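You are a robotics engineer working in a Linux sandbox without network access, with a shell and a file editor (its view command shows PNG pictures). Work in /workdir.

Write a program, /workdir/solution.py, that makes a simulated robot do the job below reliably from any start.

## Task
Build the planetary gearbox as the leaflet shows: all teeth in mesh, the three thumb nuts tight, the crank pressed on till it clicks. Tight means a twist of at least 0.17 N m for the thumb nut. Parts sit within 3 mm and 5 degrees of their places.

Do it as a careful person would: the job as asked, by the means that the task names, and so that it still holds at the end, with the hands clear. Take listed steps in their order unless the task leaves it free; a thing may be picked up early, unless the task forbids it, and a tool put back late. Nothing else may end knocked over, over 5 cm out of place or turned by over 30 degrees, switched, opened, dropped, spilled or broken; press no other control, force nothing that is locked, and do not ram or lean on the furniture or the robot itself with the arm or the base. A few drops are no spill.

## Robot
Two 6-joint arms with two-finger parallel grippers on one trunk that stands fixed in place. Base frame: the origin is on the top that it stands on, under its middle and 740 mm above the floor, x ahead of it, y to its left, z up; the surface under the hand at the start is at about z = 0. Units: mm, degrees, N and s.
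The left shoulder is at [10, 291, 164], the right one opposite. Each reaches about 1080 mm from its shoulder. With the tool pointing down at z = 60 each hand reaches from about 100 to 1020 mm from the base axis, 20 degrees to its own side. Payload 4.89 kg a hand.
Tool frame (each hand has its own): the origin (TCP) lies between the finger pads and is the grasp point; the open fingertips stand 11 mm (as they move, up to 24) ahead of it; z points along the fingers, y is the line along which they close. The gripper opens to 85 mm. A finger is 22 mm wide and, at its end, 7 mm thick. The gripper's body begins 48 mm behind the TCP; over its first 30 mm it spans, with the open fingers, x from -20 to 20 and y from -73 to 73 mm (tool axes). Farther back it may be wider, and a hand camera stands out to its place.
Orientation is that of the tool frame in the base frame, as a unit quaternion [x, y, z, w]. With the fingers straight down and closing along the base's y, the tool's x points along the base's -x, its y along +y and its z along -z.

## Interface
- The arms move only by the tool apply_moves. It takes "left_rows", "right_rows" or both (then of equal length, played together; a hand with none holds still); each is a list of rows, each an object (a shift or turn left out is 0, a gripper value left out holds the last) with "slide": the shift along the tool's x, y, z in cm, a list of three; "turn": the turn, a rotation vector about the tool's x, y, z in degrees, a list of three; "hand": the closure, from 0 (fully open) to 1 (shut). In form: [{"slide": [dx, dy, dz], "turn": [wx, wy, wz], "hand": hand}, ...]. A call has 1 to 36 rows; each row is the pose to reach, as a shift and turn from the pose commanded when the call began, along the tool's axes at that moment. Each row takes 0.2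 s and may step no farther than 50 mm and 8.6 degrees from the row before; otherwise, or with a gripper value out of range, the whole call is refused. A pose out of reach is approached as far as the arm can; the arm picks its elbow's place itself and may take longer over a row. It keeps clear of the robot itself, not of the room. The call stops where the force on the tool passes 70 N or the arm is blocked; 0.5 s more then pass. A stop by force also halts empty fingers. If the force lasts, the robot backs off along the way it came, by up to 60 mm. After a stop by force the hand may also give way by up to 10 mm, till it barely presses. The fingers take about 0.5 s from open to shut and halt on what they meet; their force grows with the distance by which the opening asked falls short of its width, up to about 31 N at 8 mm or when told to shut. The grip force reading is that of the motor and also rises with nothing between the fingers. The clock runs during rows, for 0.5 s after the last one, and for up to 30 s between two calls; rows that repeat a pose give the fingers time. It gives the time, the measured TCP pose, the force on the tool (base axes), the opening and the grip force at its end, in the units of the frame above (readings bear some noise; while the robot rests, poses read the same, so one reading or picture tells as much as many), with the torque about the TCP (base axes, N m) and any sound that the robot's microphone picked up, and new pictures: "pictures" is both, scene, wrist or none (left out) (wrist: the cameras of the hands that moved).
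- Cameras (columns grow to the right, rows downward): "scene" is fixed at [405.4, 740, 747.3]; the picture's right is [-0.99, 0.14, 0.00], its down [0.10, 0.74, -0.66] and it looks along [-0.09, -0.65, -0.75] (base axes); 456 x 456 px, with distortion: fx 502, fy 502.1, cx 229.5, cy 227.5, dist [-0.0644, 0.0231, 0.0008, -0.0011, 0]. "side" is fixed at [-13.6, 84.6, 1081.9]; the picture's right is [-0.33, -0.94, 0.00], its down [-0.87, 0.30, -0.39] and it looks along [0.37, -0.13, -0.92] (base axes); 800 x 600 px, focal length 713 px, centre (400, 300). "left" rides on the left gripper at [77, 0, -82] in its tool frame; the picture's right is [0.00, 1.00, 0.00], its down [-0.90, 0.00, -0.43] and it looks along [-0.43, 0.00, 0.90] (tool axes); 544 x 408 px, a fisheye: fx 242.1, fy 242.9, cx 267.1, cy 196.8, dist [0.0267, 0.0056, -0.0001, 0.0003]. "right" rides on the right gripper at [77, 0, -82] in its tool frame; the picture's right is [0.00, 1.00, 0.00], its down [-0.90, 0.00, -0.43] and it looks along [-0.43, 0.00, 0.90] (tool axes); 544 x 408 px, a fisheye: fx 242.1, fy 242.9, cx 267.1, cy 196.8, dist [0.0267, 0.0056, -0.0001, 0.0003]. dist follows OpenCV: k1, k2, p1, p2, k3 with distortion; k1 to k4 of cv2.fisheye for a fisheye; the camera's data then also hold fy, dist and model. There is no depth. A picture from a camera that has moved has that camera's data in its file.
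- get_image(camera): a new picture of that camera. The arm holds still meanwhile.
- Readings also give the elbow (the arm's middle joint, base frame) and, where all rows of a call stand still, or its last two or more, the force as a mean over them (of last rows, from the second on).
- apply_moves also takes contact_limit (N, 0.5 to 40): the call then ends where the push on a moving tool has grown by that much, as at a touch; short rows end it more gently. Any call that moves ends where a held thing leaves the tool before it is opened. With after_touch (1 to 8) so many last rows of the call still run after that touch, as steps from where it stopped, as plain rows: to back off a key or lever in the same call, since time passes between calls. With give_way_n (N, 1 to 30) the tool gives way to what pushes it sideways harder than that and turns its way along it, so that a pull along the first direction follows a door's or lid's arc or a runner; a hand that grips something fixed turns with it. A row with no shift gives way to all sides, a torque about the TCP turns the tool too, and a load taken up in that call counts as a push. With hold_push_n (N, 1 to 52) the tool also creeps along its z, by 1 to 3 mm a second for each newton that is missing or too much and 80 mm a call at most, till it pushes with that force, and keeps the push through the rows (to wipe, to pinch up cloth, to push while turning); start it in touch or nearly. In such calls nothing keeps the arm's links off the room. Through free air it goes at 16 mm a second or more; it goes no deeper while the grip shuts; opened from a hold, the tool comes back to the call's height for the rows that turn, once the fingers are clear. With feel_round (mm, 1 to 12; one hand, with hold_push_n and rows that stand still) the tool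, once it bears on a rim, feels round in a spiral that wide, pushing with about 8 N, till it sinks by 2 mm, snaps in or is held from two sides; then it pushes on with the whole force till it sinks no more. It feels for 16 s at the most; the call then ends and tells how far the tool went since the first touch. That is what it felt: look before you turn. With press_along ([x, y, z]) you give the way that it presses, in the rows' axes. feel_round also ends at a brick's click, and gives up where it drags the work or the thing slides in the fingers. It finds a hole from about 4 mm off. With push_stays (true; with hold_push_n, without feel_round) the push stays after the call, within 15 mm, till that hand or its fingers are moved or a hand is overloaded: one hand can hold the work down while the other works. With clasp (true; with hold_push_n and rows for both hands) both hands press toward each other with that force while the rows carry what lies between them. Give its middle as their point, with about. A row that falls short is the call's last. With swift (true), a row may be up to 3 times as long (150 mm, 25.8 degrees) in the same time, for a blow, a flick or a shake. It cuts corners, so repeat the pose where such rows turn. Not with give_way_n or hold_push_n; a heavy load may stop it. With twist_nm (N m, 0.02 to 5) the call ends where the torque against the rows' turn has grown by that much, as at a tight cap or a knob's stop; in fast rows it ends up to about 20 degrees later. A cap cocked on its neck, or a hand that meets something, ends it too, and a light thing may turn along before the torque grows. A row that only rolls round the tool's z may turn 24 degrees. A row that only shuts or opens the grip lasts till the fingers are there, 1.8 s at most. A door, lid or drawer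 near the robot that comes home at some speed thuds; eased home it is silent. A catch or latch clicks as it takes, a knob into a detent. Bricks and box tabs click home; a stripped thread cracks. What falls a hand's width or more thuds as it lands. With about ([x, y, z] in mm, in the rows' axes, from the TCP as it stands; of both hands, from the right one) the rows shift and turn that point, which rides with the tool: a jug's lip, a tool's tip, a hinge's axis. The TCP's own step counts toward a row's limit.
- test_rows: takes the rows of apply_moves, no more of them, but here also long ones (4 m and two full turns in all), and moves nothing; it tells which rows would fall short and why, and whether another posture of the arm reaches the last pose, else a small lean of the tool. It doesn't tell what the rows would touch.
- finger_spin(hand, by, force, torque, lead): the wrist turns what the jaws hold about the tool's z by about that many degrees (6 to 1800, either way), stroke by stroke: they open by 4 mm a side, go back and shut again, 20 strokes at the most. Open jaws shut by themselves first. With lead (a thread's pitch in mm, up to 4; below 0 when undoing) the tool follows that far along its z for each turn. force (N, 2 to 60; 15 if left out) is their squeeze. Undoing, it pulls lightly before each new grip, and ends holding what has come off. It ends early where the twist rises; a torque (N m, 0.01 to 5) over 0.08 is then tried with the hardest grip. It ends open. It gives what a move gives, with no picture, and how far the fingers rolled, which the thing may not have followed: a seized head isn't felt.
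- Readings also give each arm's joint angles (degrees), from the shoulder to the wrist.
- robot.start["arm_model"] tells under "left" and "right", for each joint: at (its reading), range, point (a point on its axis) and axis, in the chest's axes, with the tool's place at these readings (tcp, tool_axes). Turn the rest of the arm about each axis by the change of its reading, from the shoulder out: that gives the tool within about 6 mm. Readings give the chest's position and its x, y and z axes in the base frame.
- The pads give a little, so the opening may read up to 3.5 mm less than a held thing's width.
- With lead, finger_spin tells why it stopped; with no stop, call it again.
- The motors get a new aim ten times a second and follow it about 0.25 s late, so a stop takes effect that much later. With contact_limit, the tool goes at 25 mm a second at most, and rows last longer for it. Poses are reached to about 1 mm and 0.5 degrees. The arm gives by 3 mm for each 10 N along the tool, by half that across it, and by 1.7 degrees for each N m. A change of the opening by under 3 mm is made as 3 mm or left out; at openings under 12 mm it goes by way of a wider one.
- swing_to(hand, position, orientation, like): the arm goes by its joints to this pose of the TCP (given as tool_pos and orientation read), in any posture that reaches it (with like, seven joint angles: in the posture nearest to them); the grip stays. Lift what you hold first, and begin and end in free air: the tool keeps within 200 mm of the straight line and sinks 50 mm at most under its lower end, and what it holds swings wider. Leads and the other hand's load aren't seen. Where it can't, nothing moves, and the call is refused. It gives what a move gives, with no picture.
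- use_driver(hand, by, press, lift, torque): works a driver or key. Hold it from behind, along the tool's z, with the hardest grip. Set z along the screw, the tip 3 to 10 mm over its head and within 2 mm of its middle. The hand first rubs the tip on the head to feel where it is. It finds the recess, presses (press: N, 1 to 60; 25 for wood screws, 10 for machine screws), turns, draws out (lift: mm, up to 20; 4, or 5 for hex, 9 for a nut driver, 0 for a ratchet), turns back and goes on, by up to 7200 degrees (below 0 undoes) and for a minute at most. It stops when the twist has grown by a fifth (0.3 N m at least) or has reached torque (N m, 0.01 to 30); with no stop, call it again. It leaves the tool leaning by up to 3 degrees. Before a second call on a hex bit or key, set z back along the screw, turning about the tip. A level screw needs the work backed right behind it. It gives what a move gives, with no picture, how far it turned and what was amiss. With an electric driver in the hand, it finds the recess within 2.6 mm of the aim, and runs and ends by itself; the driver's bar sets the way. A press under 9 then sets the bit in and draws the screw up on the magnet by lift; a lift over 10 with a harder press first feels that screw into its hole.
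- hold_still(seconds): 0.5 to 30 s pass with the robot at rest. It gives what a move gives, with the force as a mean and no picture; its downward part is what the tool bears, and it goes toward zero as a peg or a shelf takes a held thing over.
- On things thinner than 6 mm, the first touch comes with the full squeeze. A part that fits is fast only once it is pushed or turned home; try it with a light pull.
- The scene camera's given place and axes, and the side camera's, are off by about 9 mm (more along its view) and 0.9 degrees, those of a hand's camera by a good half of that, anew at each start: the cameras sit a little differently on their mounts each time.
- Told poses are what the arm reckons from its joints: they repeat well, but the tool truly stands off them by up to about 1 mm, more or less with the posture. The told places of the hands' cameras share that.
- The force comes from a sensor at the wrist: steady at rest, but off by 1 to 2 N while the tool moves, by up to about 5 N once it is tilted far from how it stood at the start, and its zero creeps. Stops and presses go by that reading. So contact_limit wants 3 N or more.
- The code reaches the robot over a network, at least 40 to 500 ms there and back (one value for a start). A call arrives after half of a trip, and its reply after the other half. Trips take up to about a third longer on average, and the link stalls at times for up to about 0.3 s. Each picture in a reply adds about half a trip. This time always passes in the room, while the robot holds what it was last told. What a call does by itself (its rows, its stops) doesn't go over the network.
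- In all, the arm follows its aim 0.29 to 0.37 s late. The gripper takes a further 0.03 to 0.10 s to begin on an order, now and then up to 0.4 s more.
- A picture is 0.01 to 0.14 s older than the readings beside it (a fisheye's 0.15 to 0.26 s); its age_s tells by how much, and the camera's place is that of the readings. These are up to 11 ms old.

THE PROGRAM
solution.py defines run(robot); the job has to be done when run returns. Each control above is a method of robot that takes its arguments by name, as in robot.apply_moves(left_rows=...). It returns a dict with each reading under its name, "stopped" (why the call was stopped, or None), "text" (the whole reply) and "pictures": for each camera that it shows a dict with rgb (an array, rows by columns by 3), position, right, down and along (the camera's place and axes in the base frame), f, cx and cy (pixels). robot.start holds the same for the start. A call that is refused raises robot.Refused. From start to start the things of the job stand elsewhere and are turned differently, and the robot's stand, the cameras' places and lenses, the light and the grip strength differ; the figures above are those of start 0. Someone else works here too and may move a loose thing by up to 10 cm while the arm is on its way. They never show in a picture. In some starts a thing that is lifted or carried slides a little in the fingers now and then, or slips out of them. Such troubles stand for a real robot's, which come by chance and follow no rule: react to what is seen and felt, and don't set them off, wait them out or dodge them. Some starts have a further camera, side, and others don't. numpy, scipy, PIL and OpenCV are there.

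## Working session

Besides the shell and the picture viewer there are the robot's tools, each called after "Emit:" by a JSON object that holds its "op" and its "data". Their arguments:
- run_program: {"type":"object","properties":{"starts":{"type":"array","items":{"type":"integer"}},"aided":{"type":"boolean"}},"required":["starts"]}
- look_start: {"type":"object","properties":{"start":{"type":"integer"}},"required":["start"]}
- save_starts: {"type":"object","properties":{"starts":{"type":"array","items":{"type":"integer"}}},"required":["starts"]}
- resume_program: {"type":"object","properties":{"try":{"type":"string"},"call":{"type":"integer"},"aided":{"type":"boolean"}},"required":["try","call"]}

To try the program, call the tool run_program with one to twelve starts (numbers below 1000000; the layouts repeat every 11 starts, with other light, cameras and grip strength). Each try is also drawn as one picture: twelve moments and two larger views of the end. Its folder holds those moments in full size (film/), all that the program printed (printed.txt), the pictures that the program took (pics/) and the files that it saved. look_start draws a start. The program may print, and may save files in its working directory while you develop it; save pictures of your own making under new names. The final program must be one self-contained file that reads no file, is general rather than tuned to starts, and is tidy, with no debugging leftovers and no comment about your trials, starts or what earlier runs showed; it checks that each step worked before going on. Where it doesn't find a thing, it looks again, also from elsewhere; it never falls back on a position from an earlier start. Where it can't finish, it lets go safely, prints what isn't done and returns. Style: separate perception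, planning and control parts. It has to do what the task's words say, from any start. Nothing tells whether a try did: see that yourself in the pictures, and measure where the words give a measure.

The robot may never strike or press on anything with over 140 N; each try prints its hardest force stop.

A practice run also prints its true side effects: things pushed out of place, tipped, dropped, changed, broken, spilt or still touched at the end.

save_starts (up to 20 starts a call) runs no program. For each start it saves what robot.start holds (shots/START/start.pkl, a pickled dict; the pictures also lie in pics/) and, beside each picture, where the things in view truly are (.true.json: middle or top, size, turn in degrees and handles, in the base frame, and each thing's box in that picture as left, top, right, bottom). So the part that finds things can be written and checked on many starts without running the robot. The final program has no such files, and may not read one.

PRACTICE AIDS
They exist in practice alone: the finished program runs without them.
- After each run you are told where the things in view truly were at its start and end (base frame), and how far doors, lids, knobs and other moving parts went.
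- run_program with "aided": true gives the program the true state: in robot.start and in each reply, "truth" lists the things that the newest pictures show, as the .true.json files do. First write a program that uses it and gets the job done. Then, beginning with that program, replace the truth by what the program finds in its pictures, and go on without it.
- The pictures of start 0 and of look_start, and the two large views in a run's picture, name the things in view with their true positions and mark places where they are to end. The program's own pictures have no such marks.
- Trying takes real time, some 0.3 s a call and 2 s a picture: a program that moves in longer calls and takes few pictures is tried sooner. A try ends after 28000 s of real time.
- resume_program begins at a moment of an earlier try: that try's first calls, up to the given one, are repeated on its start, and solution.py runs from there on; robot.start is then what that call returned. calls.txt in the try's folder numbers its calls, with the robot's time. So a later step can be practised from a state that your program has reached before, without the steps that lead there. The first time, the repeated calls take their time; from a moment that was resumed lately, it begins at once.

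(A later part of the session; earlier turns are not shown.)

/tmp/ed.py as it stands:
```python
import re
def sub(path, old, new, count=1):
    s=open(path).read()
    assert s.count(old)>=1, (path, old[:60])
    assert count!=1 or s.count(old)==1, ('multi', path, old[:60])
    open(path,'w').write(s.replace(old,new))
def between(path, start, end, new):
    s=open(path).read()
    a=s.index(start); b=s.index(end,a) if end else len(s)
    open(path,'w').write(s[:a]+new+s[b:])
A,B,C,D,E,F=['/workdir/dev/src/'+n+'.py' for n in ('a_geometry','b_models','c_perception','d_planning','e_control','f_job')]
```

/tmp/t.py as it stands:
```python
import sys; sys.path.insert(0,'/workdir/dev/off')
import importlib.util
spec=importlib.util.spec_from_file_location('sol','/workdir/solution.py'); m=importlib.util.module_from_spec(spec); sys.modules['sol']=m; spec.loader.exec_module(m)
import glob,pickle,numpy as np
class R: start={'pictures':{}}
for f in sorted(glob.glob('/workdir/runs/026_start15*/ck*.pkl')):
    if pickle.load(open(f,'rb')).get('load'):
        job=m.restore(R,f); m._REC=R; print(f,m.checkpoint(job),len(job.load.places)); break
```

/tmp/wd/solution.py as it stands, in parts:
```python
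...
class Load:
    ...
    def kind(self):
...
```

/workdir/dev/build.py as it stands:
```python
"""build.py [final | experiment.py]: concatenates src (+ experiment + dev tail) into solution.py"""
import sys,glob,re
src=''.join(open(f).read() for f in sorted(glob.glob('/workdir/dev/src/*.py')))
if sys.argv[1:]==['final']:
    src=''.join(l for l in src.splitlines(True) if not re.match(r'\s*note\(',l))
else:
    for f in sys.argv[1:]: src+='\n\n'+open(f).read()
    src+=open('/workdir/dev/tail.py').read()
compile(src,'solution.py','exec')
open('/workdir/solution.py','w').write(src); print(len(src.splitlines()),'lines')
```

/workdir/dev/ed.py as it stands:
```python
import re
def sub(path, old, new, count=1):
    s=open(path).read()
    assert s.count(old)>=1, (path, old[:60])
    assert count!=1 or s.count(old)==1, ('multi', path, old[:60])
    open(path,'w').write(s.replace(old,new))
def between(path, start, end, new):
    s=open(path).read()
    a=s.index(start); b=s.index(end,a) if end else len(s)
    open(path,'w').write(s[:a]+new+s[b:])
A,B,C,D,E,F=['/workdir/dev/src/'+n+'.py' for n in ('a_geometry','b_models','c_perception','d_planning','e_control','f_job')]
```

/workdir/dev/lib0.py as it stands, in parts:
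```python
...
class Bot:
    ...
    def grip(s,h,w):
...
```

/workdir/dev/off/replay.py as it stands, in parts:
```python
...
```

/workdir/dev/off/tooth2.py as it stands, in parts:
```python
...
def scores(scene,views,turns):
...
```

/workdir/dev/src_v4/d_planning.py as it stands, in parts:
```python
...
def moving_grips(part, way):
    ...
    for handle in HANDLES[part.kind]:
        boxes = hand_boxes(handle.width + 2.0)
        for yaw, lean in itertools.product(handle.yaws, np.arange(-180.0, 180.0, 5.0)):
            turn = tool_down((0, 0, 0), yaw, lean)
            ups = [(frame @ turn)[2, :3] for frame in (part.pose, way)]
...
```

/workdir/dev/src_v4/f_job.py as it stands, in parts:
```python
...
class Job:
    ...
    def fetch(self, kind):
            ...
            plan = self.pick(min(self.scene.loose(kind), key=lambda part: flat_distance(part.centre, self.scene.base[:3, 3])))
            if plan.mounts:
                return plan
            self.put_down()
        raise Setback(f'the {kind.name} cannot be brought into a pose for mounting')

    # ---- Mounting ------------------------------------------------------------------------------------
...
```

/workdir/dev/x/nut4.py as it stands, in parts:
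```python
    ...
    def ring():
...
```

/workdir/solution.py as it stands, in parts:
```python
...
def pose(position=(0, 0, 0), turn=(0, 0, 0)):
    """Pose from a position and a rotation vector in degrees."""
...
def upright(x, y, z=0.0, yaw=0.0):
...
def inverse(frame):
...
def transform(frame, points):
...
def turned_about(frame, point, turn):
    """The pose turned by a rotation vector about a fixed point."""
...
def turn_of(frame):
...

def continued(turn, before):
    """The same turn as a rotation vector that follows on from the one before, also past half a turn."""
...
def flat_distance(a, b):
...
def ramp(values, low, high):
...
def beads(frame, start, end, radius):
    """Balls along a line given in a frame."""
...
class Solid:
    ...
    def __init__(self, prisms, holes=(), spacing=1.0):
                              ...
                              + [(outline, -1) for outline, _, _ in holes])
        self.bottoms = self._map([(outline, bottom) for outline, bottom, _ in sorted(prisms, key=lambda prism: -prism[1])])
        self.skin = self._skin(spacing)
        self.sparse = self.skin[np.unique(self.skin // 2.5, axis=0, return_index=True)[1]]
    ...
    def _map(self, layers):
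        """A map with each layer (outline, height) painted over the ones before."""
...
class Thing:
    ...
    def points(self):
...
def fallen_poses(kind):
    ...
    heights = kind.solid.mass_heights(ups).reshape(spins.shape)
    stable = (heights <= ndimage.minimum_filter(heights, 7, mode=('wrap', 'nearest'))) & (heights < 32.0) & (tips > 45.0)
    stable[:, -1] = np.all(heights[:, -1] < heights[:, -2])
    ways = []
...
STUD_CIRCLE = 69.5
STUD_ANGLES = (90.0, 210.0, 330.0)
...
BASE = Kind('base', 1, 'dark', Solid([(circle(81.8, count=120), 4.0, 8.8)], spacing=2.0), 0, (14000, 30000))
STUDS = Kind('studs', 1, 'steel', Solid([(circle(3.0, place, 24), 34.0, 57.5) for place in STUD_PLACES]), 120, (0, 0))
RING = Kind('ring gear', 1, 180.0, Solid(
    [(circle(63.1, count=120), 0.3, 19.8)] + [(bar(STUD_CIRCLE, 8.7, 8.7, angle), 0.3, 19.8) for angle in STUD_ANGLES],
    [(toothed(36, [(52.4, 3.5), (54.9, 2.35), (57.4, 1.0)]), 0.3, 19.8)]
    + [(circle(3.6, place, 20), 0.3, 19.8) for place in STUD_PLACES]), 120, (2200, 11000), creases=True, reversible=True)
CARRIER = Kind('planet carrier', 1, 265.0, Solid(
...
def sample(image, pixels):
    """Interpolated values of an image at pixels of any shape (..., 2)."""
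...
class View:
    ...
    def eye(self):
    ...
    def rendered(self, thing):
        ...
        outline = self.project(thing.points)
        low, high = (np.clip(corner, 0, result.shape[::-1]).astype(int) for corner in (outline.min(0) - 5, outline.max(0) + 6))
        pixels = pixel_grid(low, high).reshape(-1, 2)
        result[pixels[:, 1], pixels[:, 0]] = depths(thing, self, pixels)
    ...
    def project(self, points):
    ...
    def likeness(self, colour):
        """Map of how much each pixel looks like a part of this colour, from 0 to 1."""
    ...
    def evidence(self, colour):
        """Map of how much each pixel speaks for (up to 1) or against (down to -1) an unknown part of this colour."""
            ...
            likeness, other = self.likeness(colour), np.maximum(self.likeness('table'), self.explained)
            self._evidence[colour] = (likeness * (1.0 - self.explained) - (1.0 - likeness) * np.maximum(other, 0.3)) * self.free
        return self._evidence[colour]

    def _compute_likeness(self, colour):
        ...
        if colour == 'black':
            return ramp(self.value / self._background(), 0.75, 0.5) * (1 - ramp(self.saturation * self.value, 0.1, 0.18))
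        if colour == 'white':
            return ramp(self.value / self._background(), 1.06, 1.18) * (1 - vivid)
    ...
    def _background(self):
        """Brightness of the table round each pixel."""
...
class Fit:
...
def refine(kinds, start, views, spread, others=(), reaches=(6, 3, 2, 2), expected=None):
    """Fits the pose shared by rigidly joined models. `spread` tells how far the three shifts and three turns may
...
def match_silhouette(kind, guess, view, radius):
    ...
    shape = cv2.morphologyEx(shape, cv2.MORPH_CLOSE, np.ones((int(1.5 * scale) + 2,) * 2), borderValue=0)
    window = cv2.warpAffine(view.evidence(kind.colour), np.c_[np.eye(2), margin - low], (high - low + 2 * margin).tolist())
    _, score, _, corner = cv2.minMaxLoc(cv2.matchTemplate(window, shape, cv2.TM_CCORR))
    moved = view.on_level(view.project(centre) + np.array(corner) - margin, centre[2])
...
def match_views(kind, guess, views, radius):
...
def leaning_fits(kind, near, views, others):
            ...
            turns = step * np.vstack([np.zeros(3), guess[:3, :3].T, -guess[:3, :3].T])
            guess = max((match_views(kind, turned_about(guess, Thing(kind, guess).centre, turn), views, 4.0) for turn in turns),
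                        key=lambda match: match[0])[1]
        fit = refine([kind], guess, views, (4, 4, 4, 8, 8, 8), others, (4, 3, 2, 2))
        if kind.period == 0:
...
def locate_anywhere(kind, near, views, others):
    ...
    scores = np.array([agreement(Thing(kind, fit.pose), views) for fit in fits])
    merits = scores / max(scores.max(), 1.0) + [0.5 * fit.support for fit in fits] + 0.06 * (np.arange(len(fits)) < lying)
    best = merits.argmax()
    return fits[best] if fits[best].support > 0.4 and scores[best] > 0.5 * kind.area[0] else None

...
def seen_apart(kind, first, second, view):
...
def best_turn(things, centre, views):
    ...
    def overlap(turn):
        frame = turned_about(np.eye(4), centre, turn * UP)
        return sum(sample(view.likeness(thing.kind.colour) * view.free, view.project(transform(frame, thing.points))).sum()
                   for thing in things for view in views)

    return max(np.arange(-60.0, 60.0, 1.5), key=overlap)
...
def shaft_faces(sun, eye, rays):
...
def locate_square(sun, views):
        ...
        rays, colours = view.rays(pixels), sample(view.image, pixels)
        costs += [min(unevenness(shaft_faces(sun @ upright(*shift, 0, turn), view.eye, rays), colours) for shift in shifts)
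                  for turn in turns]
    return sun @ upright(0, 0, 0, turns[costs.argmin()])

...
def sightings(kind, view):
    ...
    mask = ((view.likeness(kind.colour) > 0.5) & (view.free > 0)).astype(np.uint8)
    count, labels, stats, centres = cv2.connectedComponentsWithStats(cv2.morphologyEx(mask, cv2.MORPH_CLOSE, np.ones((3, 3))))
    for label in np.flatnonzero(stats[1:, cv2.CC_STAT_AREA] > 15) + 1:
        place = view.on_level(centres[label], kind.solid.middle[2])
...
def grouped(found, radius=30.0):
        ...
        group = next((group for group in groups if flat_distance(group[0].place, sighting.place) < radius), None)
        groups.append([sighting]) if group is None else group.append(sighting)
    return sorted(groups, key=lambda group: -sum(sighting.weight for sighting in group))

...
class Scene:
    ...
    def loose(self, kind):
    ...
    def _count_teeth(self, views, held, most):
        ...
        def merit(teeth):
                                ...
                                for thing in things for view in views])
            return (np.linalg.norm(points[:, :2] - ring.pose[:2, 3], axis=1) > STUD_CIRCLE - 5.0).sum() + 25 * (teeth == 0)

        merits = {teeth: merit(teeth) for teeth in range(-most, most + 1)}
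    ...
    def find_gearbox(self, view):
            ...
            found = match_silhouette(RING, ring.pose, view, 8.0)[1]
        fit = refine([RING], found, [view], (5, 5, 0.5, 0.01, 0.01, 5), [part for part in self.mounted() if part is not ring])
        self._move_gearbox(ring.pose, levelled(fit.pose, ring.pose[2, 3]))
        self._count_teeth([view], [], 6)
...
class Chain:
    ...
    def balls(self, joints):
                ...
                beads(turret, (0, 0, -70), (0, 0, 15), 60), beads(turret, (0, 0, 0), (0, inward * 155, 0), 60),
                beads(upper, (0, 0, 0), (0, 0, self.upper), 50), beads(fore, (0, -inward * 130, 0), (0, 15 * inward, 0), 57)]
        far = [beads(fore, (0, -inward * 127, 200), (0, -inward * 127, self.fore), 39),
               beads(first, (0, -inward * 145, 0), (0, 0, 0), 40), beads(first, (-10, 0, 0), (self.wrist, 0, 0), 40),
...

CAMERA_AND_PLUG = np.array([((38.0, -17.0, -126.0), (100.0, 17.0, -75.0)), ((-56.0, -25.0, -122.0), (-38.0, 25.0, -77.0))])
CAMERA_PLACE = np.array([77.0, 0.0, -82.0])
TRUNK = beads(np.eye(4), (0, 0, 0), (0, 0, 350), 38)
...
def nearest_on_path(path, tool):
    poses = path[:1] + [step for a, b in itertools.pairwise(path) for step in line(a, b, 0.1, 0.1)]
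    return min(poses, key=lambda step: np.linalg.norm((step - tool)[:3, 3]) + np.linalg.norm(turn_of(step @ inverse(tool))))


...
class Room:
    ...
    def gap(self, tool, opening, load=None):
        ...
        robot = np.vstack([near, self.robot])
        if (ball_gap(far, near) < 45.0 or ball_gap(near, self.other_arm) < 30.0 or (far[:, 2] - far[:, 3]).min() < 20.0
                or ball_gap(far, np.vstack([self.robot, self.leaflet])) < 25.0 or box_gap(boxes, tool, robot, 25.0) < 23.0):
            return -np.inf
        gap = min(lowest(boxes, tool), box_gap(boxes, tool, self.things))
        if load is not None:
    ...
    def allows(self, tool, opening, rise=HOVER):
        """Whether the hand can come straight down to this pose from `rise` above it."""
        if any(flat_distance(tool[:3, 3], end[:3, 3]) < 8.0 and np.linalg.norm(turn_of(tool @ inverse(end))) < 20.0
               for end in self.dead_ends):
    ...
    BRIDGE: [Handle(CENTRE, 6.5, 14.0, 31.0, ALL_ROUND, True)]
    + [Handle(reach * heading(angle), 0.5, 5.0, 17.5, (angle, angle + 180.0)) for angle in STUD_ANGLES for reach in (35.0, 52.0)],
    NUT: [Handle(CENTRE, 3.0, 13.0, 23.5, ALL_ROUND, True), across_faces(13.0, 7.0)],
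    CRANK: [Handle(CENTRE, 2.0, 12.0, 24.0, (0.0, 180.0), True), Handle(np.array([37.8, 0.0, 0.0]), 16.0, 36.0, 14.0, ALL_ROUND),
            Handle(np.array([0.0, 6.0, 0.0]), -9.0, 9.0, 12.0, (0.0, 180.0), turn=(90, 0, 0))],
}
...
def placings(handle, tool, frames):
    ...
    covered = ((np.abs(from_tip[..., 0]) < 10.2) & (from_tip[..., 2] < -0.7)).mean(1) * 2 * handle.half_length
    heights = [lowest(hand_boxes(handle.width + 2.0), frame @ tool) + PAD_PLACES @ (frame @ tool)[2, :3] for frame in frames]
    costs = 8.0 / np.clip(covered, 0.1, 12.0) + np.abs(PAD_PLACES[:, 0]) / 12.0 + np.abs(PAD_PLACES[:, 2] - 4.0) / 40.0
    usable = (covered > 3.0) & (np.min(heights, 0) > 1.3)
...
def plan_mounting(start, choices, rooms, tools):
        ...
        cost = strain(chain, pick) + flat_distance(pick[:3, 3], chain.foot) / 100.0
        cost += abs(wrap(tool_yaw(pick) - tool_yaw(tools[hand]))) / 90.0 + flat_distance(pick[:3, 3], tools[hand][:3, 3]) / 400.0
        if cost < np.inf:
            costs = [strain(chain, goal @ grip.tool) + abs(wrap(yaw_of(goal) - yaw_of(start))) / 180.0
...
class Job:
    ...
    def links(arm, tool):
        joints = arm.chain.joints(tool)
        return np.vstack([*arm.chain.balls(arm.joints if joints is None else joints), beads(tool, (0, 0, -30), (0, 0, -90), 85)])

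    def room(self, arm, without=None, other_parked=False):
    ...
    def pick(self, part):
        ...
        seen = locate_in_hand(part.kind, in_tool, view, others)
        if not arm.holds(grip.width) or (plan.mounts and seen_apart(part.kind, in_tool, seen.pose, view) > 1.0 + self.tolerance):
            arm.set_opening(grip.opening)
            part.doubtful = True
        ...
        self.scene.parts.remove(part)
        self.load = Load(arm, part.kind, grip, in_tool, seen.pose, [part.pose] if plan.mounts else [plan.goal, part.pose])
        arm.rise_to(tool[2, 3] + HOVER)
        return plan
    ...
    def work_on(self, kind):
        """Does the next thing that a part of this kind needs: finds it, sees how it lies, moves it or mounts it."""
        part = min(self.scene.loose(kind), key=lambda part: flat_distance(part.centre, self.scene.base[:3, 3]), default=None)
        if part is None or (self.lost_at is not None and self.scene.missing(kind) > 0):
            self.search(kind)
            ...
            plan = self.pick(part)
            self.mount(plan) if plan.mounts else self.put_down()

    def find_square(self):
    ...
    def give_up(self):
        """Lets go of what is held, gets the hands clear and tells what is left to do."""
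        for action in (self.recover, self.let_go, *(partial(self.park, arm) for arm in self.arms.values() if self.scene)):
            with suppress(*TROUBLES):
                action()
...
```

```bash
cd /workdir; python - <<'E'
exec(open('/workdir/dev/ed.py').read())
sub(B,"""        self.bottoms = self._map([(outline, bottom) for outline, bottom, _ in sorted(prisms, key=lambda prism: -prism[1])])
""","""        self.bottoms = self._map([prism[:2] for prism in sorted(prisms, key=lambda prism: -prism[1])])
""")
sub(B,"""    stable = (heights <= ndimage.minimum_filter(heights, 7, mode=('wrap', 'nearest'))) & (heights < 32.0) & (tips > 45.0)
""","""    least_near = ndimage.minimum_filter(heights, 7, mode=('wrap', 'nearest'))
    stable = (heights <= least_near) & (heights < 32.0) & (tips > 45.0)
""")
sub(B,"STUD_PLACES]), 120, (2200, 11000), creases=True, reversible=True)","STUD_PLACES]),\n    120, (2200, 11000), creases=True, reversible=True)")
sub(C,"""        low, high = (np.clip(corner, 0, result.shape[::-1]).astype(int) for corner in (outline.min(0) - 5, outline.max(0) + 6))
""","""        low, high = np.clip([outline.min(0) - 5, outline.max(0) + 6], 0, result.shape[::-1]).astype(int)
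""")
sub(C,"""            self._evidence[colour] = (likeness * (1.0 - self.explained) - (1.0 - likeness) * np.maximum(other, 0.3)) * self.free
""","""            against = (1.0 - likeness) * np.maximum(other, 0.3)
            self._evidence[colour] = (likeness * (1.0 - self.explained) - against) * self.free
""")
sub(C,"""            return ramp(self.value / self._background(), 0.75, 0.5) * (1 - ramp(self.saturation * self.value, 0.1, 0.18))
""","""            grey = 1 - ramp(self.saturation * self.value, 0.1, 0.18)
            return ramp(self.value / self._background(), 0.75, 0.5) * grey
""")
sub(C,"""    window = cv2.warpAffine(view.evidence(kind.colour), np.c_[np.eye(2), margin - low], (high - low + 2 * margin).tolist())
""","""    size = (high - low + 2 * margin).tolist()
    window = cv2.warpAffine(view.evidence(kind.colour), np.c_[np.eye(2), margin - low], size)
""")
sub(C,"""            guess = max((match_views(kind, turned_about(guess, Thing(kind, guess).centre, turn), views, 4.0) for turn in turns),
                        key=lambda match: match[0])[1]
""","""            turned = [turned_about(guess, Thing(kind, guess).centre, turn) for turn in turns]
            guess = max((match_views(kind, option, views, 4.0) for option in turned), key=lambda match: match[0])[1]
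""")
sub(C,"""    merits = scores / max(scores.max(), 1.0) + [0.5 * fit.support for fit in fits] + 0.06 * (np.arange(len(fits)) < lying)
""","""    merits = scores / max(scores.max(), 1.0) + [0.5 * fit.support for fit in fits]
    merits[:lying] += 0.06
""")
sub(C,"""        return sum(sample(view.likeness(thing.kind.colour) * view.free, view.project(transform(frame, thing.points))).sum()
                   for thing in things for view in views)
""","""        return sum(sample(view.likeness(thing.kind.colour) * view.free,
                          view.project(transform(frame, thing.points))).sum() for thing in things for view in views)
""")
sub(C,"""        costs += [min(unevenness(shaft_faces(sun @ upright(*shift, 0, turn), view.eye, rays), colours) for shift in shifts)
                  for turn in turns]
""","""        costs += [min(unevenness(shaft_faces(sun @ upright(*shift, 0, turn), view.eye, rays), colours)
                      for shift in shifts) for turn in turns]
""")
sub(C,"""    count, labels, stats, centres = cv2.connectedComponentsWithStats(cv2.morphologyEx(mask, cv2.MORPH_CLOSE, np.ones((3, 3))))
""","""    mask = cv2.morphologyEx(mask, cv2.MORPH_CLOSE, np.ones((3, 3)))
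    _, labels, stats, centres = cv2.connectedComponentsWithStats(mask)
""")
sub(C,"""            return (np.linalg.norm(points[:, :2] - ring.pose[:2, 3], axis=1) > STUD_CIRCLE - 5.0).sum() + 25 * (teeth == 0)
""","""            on_lugs = np.linalg.norm(points[:, :2] - ring.pose[:2, 3], axis=1) > STUD_CIRCLE - 5.0
            return on_lugs.sum() + 25 * (teeth == 0)
""")
sub(C,"""        fit = refine([RING], found, [view], (5, 5, 0.5, 0.01, 0.01, 5), [part for part in self.mounted() if part is not ring])
""","""        others = [part for part in self.mounted() if part is not ring]
        fit = refine([RING], found, [view], (5, 5, 0.5, 0.01, 0.01, 5), others)
""")
sub(D,"beads(upper, (0, 0, 0), (0, 0, self.upper), 50), beads(fore,","beads(upper, (0, 0, 0), (0, 0, self.upper), 50),\n                beads(fore,")
sub(D,"(100.0, 17.0, -75.0)), ((-56.0,","(100.0, 17.0, -75.0)),\n                            ((-56.0,")
sub(D,"""    return min(poses, key=lambda step: np.linalg.norm((step - tool)[:3, 3]) + np.linalg.norm(turn_of(step @ inverse(tool))))
""","""    return min(poses, key=lambda step: np.linalg.norm((step - tool)[:3, 3]) + turn_between(step, tool))
""")
sub(D,"np.linalg.norm(turn_of(tool @ inverse(end))) < 20.0","turn_between(tool, end) < 20.0")
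sub(A,"def continued(turn, before):","def turn_between(first, second):\n    return float(np.linalg.norm(turn_of(first @ inverse(second))))\n\n\ndef continued(turn, before):")
sub(D,"""        if (ball_gap(far, near) < 45.0 or ball_gap(near, self.other_arm) < 30.0 or (far[:, 2] - far[:, 3]).min() < 20.0
                or ball_gap(far, np.vstack([self.robot, self.leaflet])) < 25.0 or box_gap(boxes, tool, robot, 25.0) < 23.0):
""","""        if (ball_gap(far, near) < 45.0 or ball_gap(near, self.other_arm) < 30.0 or (far[:, 2] - far[:, 3]).min() < 20.0
                or ball_gap(far, np.vstack([self.robot, self.leaflet])) < 25.0
                or box_gap(boxes, tool, robot, 25.0) < 23.0):
""")
sub(D,"(angle, angle + 180.0)) for angle in STUD_ANGLES for reach","(angle, angle + 180.0))\n       for angle in STUD_ANGLES for reach")
sub(D,"(0.0, 180.0), True), Handle(np.array([37.8","(0.0, 180.0), True),\n            Handle(np.array([37.8")
sub(D,"""    heights = [lowest(hand_boxes(handle.width + 2.0), frame @ tool) + PAD_PLACES @ (frame @ tool)[2, :3] for frame in frames]
""","""    boxes = hand_boxes(handle.width + 2.0)
    heights = [lowest(boxes, frame @ tool) + PAD_PLACES @ (frame @ tool)[2, :3] for frame in frames]
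""")
sub(D,"""/ 90.0 + flat_distance(pick[:3, 3], tools[hand][:3, 3]) / 400.0
""","""/ 90.0
        cost += flat_distance(pick[:3, 3], tools[hand][:3, 3]) / 400.0
""")
sub(F,"""        return np.vstack([*arm.chain.balls(arm.joints if joints is None else joints), beads(tool, (0, 0, -30), (0, 0, -90), 85)])
""","""        hand = beads(tool, (0, 0, -30), (0, 0, -90), 85)
        return np.vstack([*arm.chain.balls(arm.joints if joints is None else joints), hand])
""")
sub(F,"""        if not arm.holds(grip.width) or (plan.mounts and seen_apart(part.kind, in_tool, seen.pose, view) > 1.0 + self.tolerance):
""","""        askew = plan.mounts and seen_apart(part.kind, in_tool, seen.pose, view) > 1.0 + self.tolerance
        if askew or not arm.holds(grip.width):
""")
sub(F,"""        self.load = Load(arm, part.kind, grip, in_tool, seen.pose, [part.pose] if plan.mounts else [plan.goal, part.pose])
""","""        places = [part.pose] if plan.mounts else [plan.goal, part.pose]
        self.load = Load(arm, part.kind, grip, in_tool, seen.pose, places)
""")
sub(F,"""        part = min(self.scene.loose(kind), key=lambda part: flat_distance(part.centre, self.scene.base[:3, 3]), default=None)
""","""        base = self.scene.base[:3, 3]
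        part = min(self.scene.loose(kind), key=lambda part: flat_distance(part.centre, base), default=None)
""")
sub(F,"""        for action in (self.recover, self.let_go, *(partial(self.park, arm) for arm in self.arms.values() if self.scene)):
""","""        parkings = [partial(self.park, arm) for arm in self.arms.values() if self.scene]
        for action in (self.recover, self.let_go, *parkings):
""")
# statements written as conditional expressions
sub(F,"            self.mount(plan) if plan.mounts else self.put_down()\n","            if plan.mounts:\n                self.mount(plan)\n            else:\n                self.put_down()\n")
sub(C,"        groups.append([sighting]) if group is None else group.append(sighting)\n","        if group is None:\n            groups.append([sighting])\n        else:\n            group.append(sighting)\n")
E
awk 'length>120 && $0 !~ /^ *note\(/ {print FILENAME":"FNR":"$0}' dev/src/*.py; python dev/build.py final; python dev/off/names.py solution.py; cat dev/off/replay.py | head -40
```

```text
2369 lines
undefined set()
unused ['run']
unknown attrs set()
"""replay.py RUN [ncalls]: runs src against a recorded try (same replies), prints memory and cpu; stops where the calls differ."""
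import sys,glob,pickle,resource,time,re,os
src=''.join(open(f).read() for f in sorted(glob.glob('/workdir/dev/'+os.environ.get('SRC','src')+'/*.py')))
src=''.join(l for l in src.splitlines(True) if not re.match(r'\s*note\(',l))
open('/tmp/_rep.py','w').write(src)
def rss():
start,log=pickle.load(open(glob.glob(f'/workdir/runs/{sys.argv[1]}*/rec.pkl')[0],'rb'))
N=int(sys.argv[2]) if len(sys.argv)>2 else 10**9
log=log[:N]; base=rss()[0]; print('log',rss())
G={}; exec(compile(src,'/tmp/_rep.py','exec'),G); print('imported',rss()[0]-base, round(time.process_time(),1))
import cv2, numpy as np
def unpack(r):
    r=dict(r)
    if r.get('pictures'): r['pictures']={k:{**p,'rgb':cv2.imdecode(p['rgb'],1)} for k,p in r['pictures'].items()}
    return r
class End(BaseException): pass
class Robot:
    class Refused(Exception): pass
    def __init__(s): s.start=unpack(start); s.n=0; s.peak=0; s.t=time.process_time()
    def __getattr__(s,name):
        def call(**kw):
            now,hwm=rss(); dt=time.process_time()-s.t
            if hwm>s.peak+8 or s.n%100==0 or dt>3: print(s.n,name,'rss',now-base,'peak',hwm-base,'cpu',round(time.process_time()),'gap',round(dt,1)); s.peak=hwm
            if s.n>=len(log) or log[s.n][0]!=name: print('ends/differs at',s.n); raise End
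            r=log[s.n][2]; s.n+=1; s.t=time.process_time()
            if 'refused' in r: raise s.Refused(r['refused'])
            return unpack(r)
        return call
try: G['run'](Robot())
except End: pass
print('end',rss()[0]-base,rss()[1]-base,'cpu',round(time.process_time()))
```

```bash
cd /workdir; python - <<'E'
s=open('dev/off/replay.py').read()
if 'DIFF' not in s:
    s=s.replace("            r=log[s.n][2]; s.n+=1;","""            for k,v in kw.items():
                if k.endswith('_rows'):
                    w=log[s.n][1].get(k,[]); f=lambda rows: np.array([r['slide']+r['turn'] for r in rows])
                    if len(v)!=len(w) or np.abs(f(v)-f(w)).max()>0.02: print('DIFF',s.n,name,len(v),len(w))
            r=log[s.n][2]; s.n+=1;""")
    open('dev/off/replay.py','w').write(s)
E
export OMP_NUM_THREADS=1 OPENBLAS_NUM_THREADS=1; (python dev/off/replay.py 028_start179 > /tmp/r1.txt 2>&1 &); sleep 1; python dev/off/replay.py 028_start174 > /tmp/r2.txt 2>&1; sleep 100; grep -v gap /tmp/r1.txt | head -30; grep -v gap /tmp/r2.txt | head -30; grep gap /tmp/r1.txt /tmp/r2.txt | sort -k10 -rn | head -4
```

```text
log (88, 88)
imported 93 0.7
DIFF 437 test_rows 20 22
DIFF 438 apply_moves 36 36
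DIFF 439 apply_moves 5 9
Setback: the thumb nut is not where it was.
DIFF 473 test_rows 19 20
DIFF 474 apply_moves 36 36
DIFF 475 apply_moves 3 6
DIFF 481 test_rows 12 17
DIFF 482 apply_moves 14 19
Setback: the crank is not where it was.
The gearbox is built.
end 181 253 cpu 212
/tmp/r2.txt:199 test_rows rss 182 peak 253 cpu 57 gap 9.5
/tmp/r2.txt:202 test_rows rss 182 peak 253 cpu 65 gap 8.9
/tmp/r2.txt:66 test_rows rss 177 peak 253 cpu 13 gap 7.7
/tmp/r2.txt:224 test_rows rss 180 peak 253 cpu 73 gap 6.8
```

```bash
cd /workdir; sleep 60; pgrep -f replay; grep -v gap /tmp/r1.txt | head -30; grep gap /tmp/r1.txt | sort -k10 -rn | head -4; sed -n '/^43[4-9] /p' runs/028_start174/trace.txt | cut -c1-150; sed -n '/^48[0-3] /p' runs/028_start174/trace.txt | cut -c1-150
```

```text
log (100, 100)
imported 93 0.8
Setback: a part slipped out of the left hand.
Setback: a part slipped out of the right hand.
Setback: a part slipped out of the right hand.
Setback: a part slipped out of the right hand.
The gearbox is built.
end 206 253 cpu 340
708 test_rows rss 206 peak 253 cpu 319 gap 23.4
238 test_rows rss 204 peak 253 cpu 80 gap 13.2
199 test_rows rss 177 peak 253 cpu 54 gap 11.1
460 test_rows rss 205 peak 253 cpu 173 gap 10.2
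434 get_image {'camera': 'right'}  
435 test_rows {'right_rows': 15}  every row is in reach
436 apply_moves {'right_rows': 17} t=1209.1 p=[261.7, -345.5, 88.2] F=[0.0, 0.2, 0.7] M=[-0.03, 0.0, 0.01] w=36.1 g=0.1  
437 get_image {'camera': 'right'}  
438 test_rows {'right_rows': 22}  every row is in reach
439 apply_moves {'right_rows': 36} t=1224.6 p=[310.8, -392.6, 106.8] F=[-1.6, 0.0, 1.0] M=[-0.03, -0.21, -0.01] w=36.1 g=0.0  
480 get_image {'camera': 'right'}  
481 apply_moves {'right_rows': 6} t=1311.6 p=[182.6, -404.4, 73.1] F=[-1.4, 0.3, 0.5] M=[-0.05, -0.19, 0.02] w=22.7 g=34.0  
482 test_rows {'right_rows': 17}  every row is in reach
483 apply_moves {'right_rows': 19} t=1317.0 p=[343.0, -414.5, 74.1] F=[-1.1, 1.0, 0.5] M=[-0.12, -0.14, 0.11] w=22.7 g=33.5  
```

```bash
cd /workdir; rm -rf dev/src_v9; cp -r dev/src dev/src_v9; python dev/build.py; python dev/off/names.py solution.py; python /tmp/t.py
```

```text
2474 lines
undefined set()
unused ['restore']
unknown attrs set()
/workdir/runs/026_start151/ck324.pkl checkpoint 324 1
```

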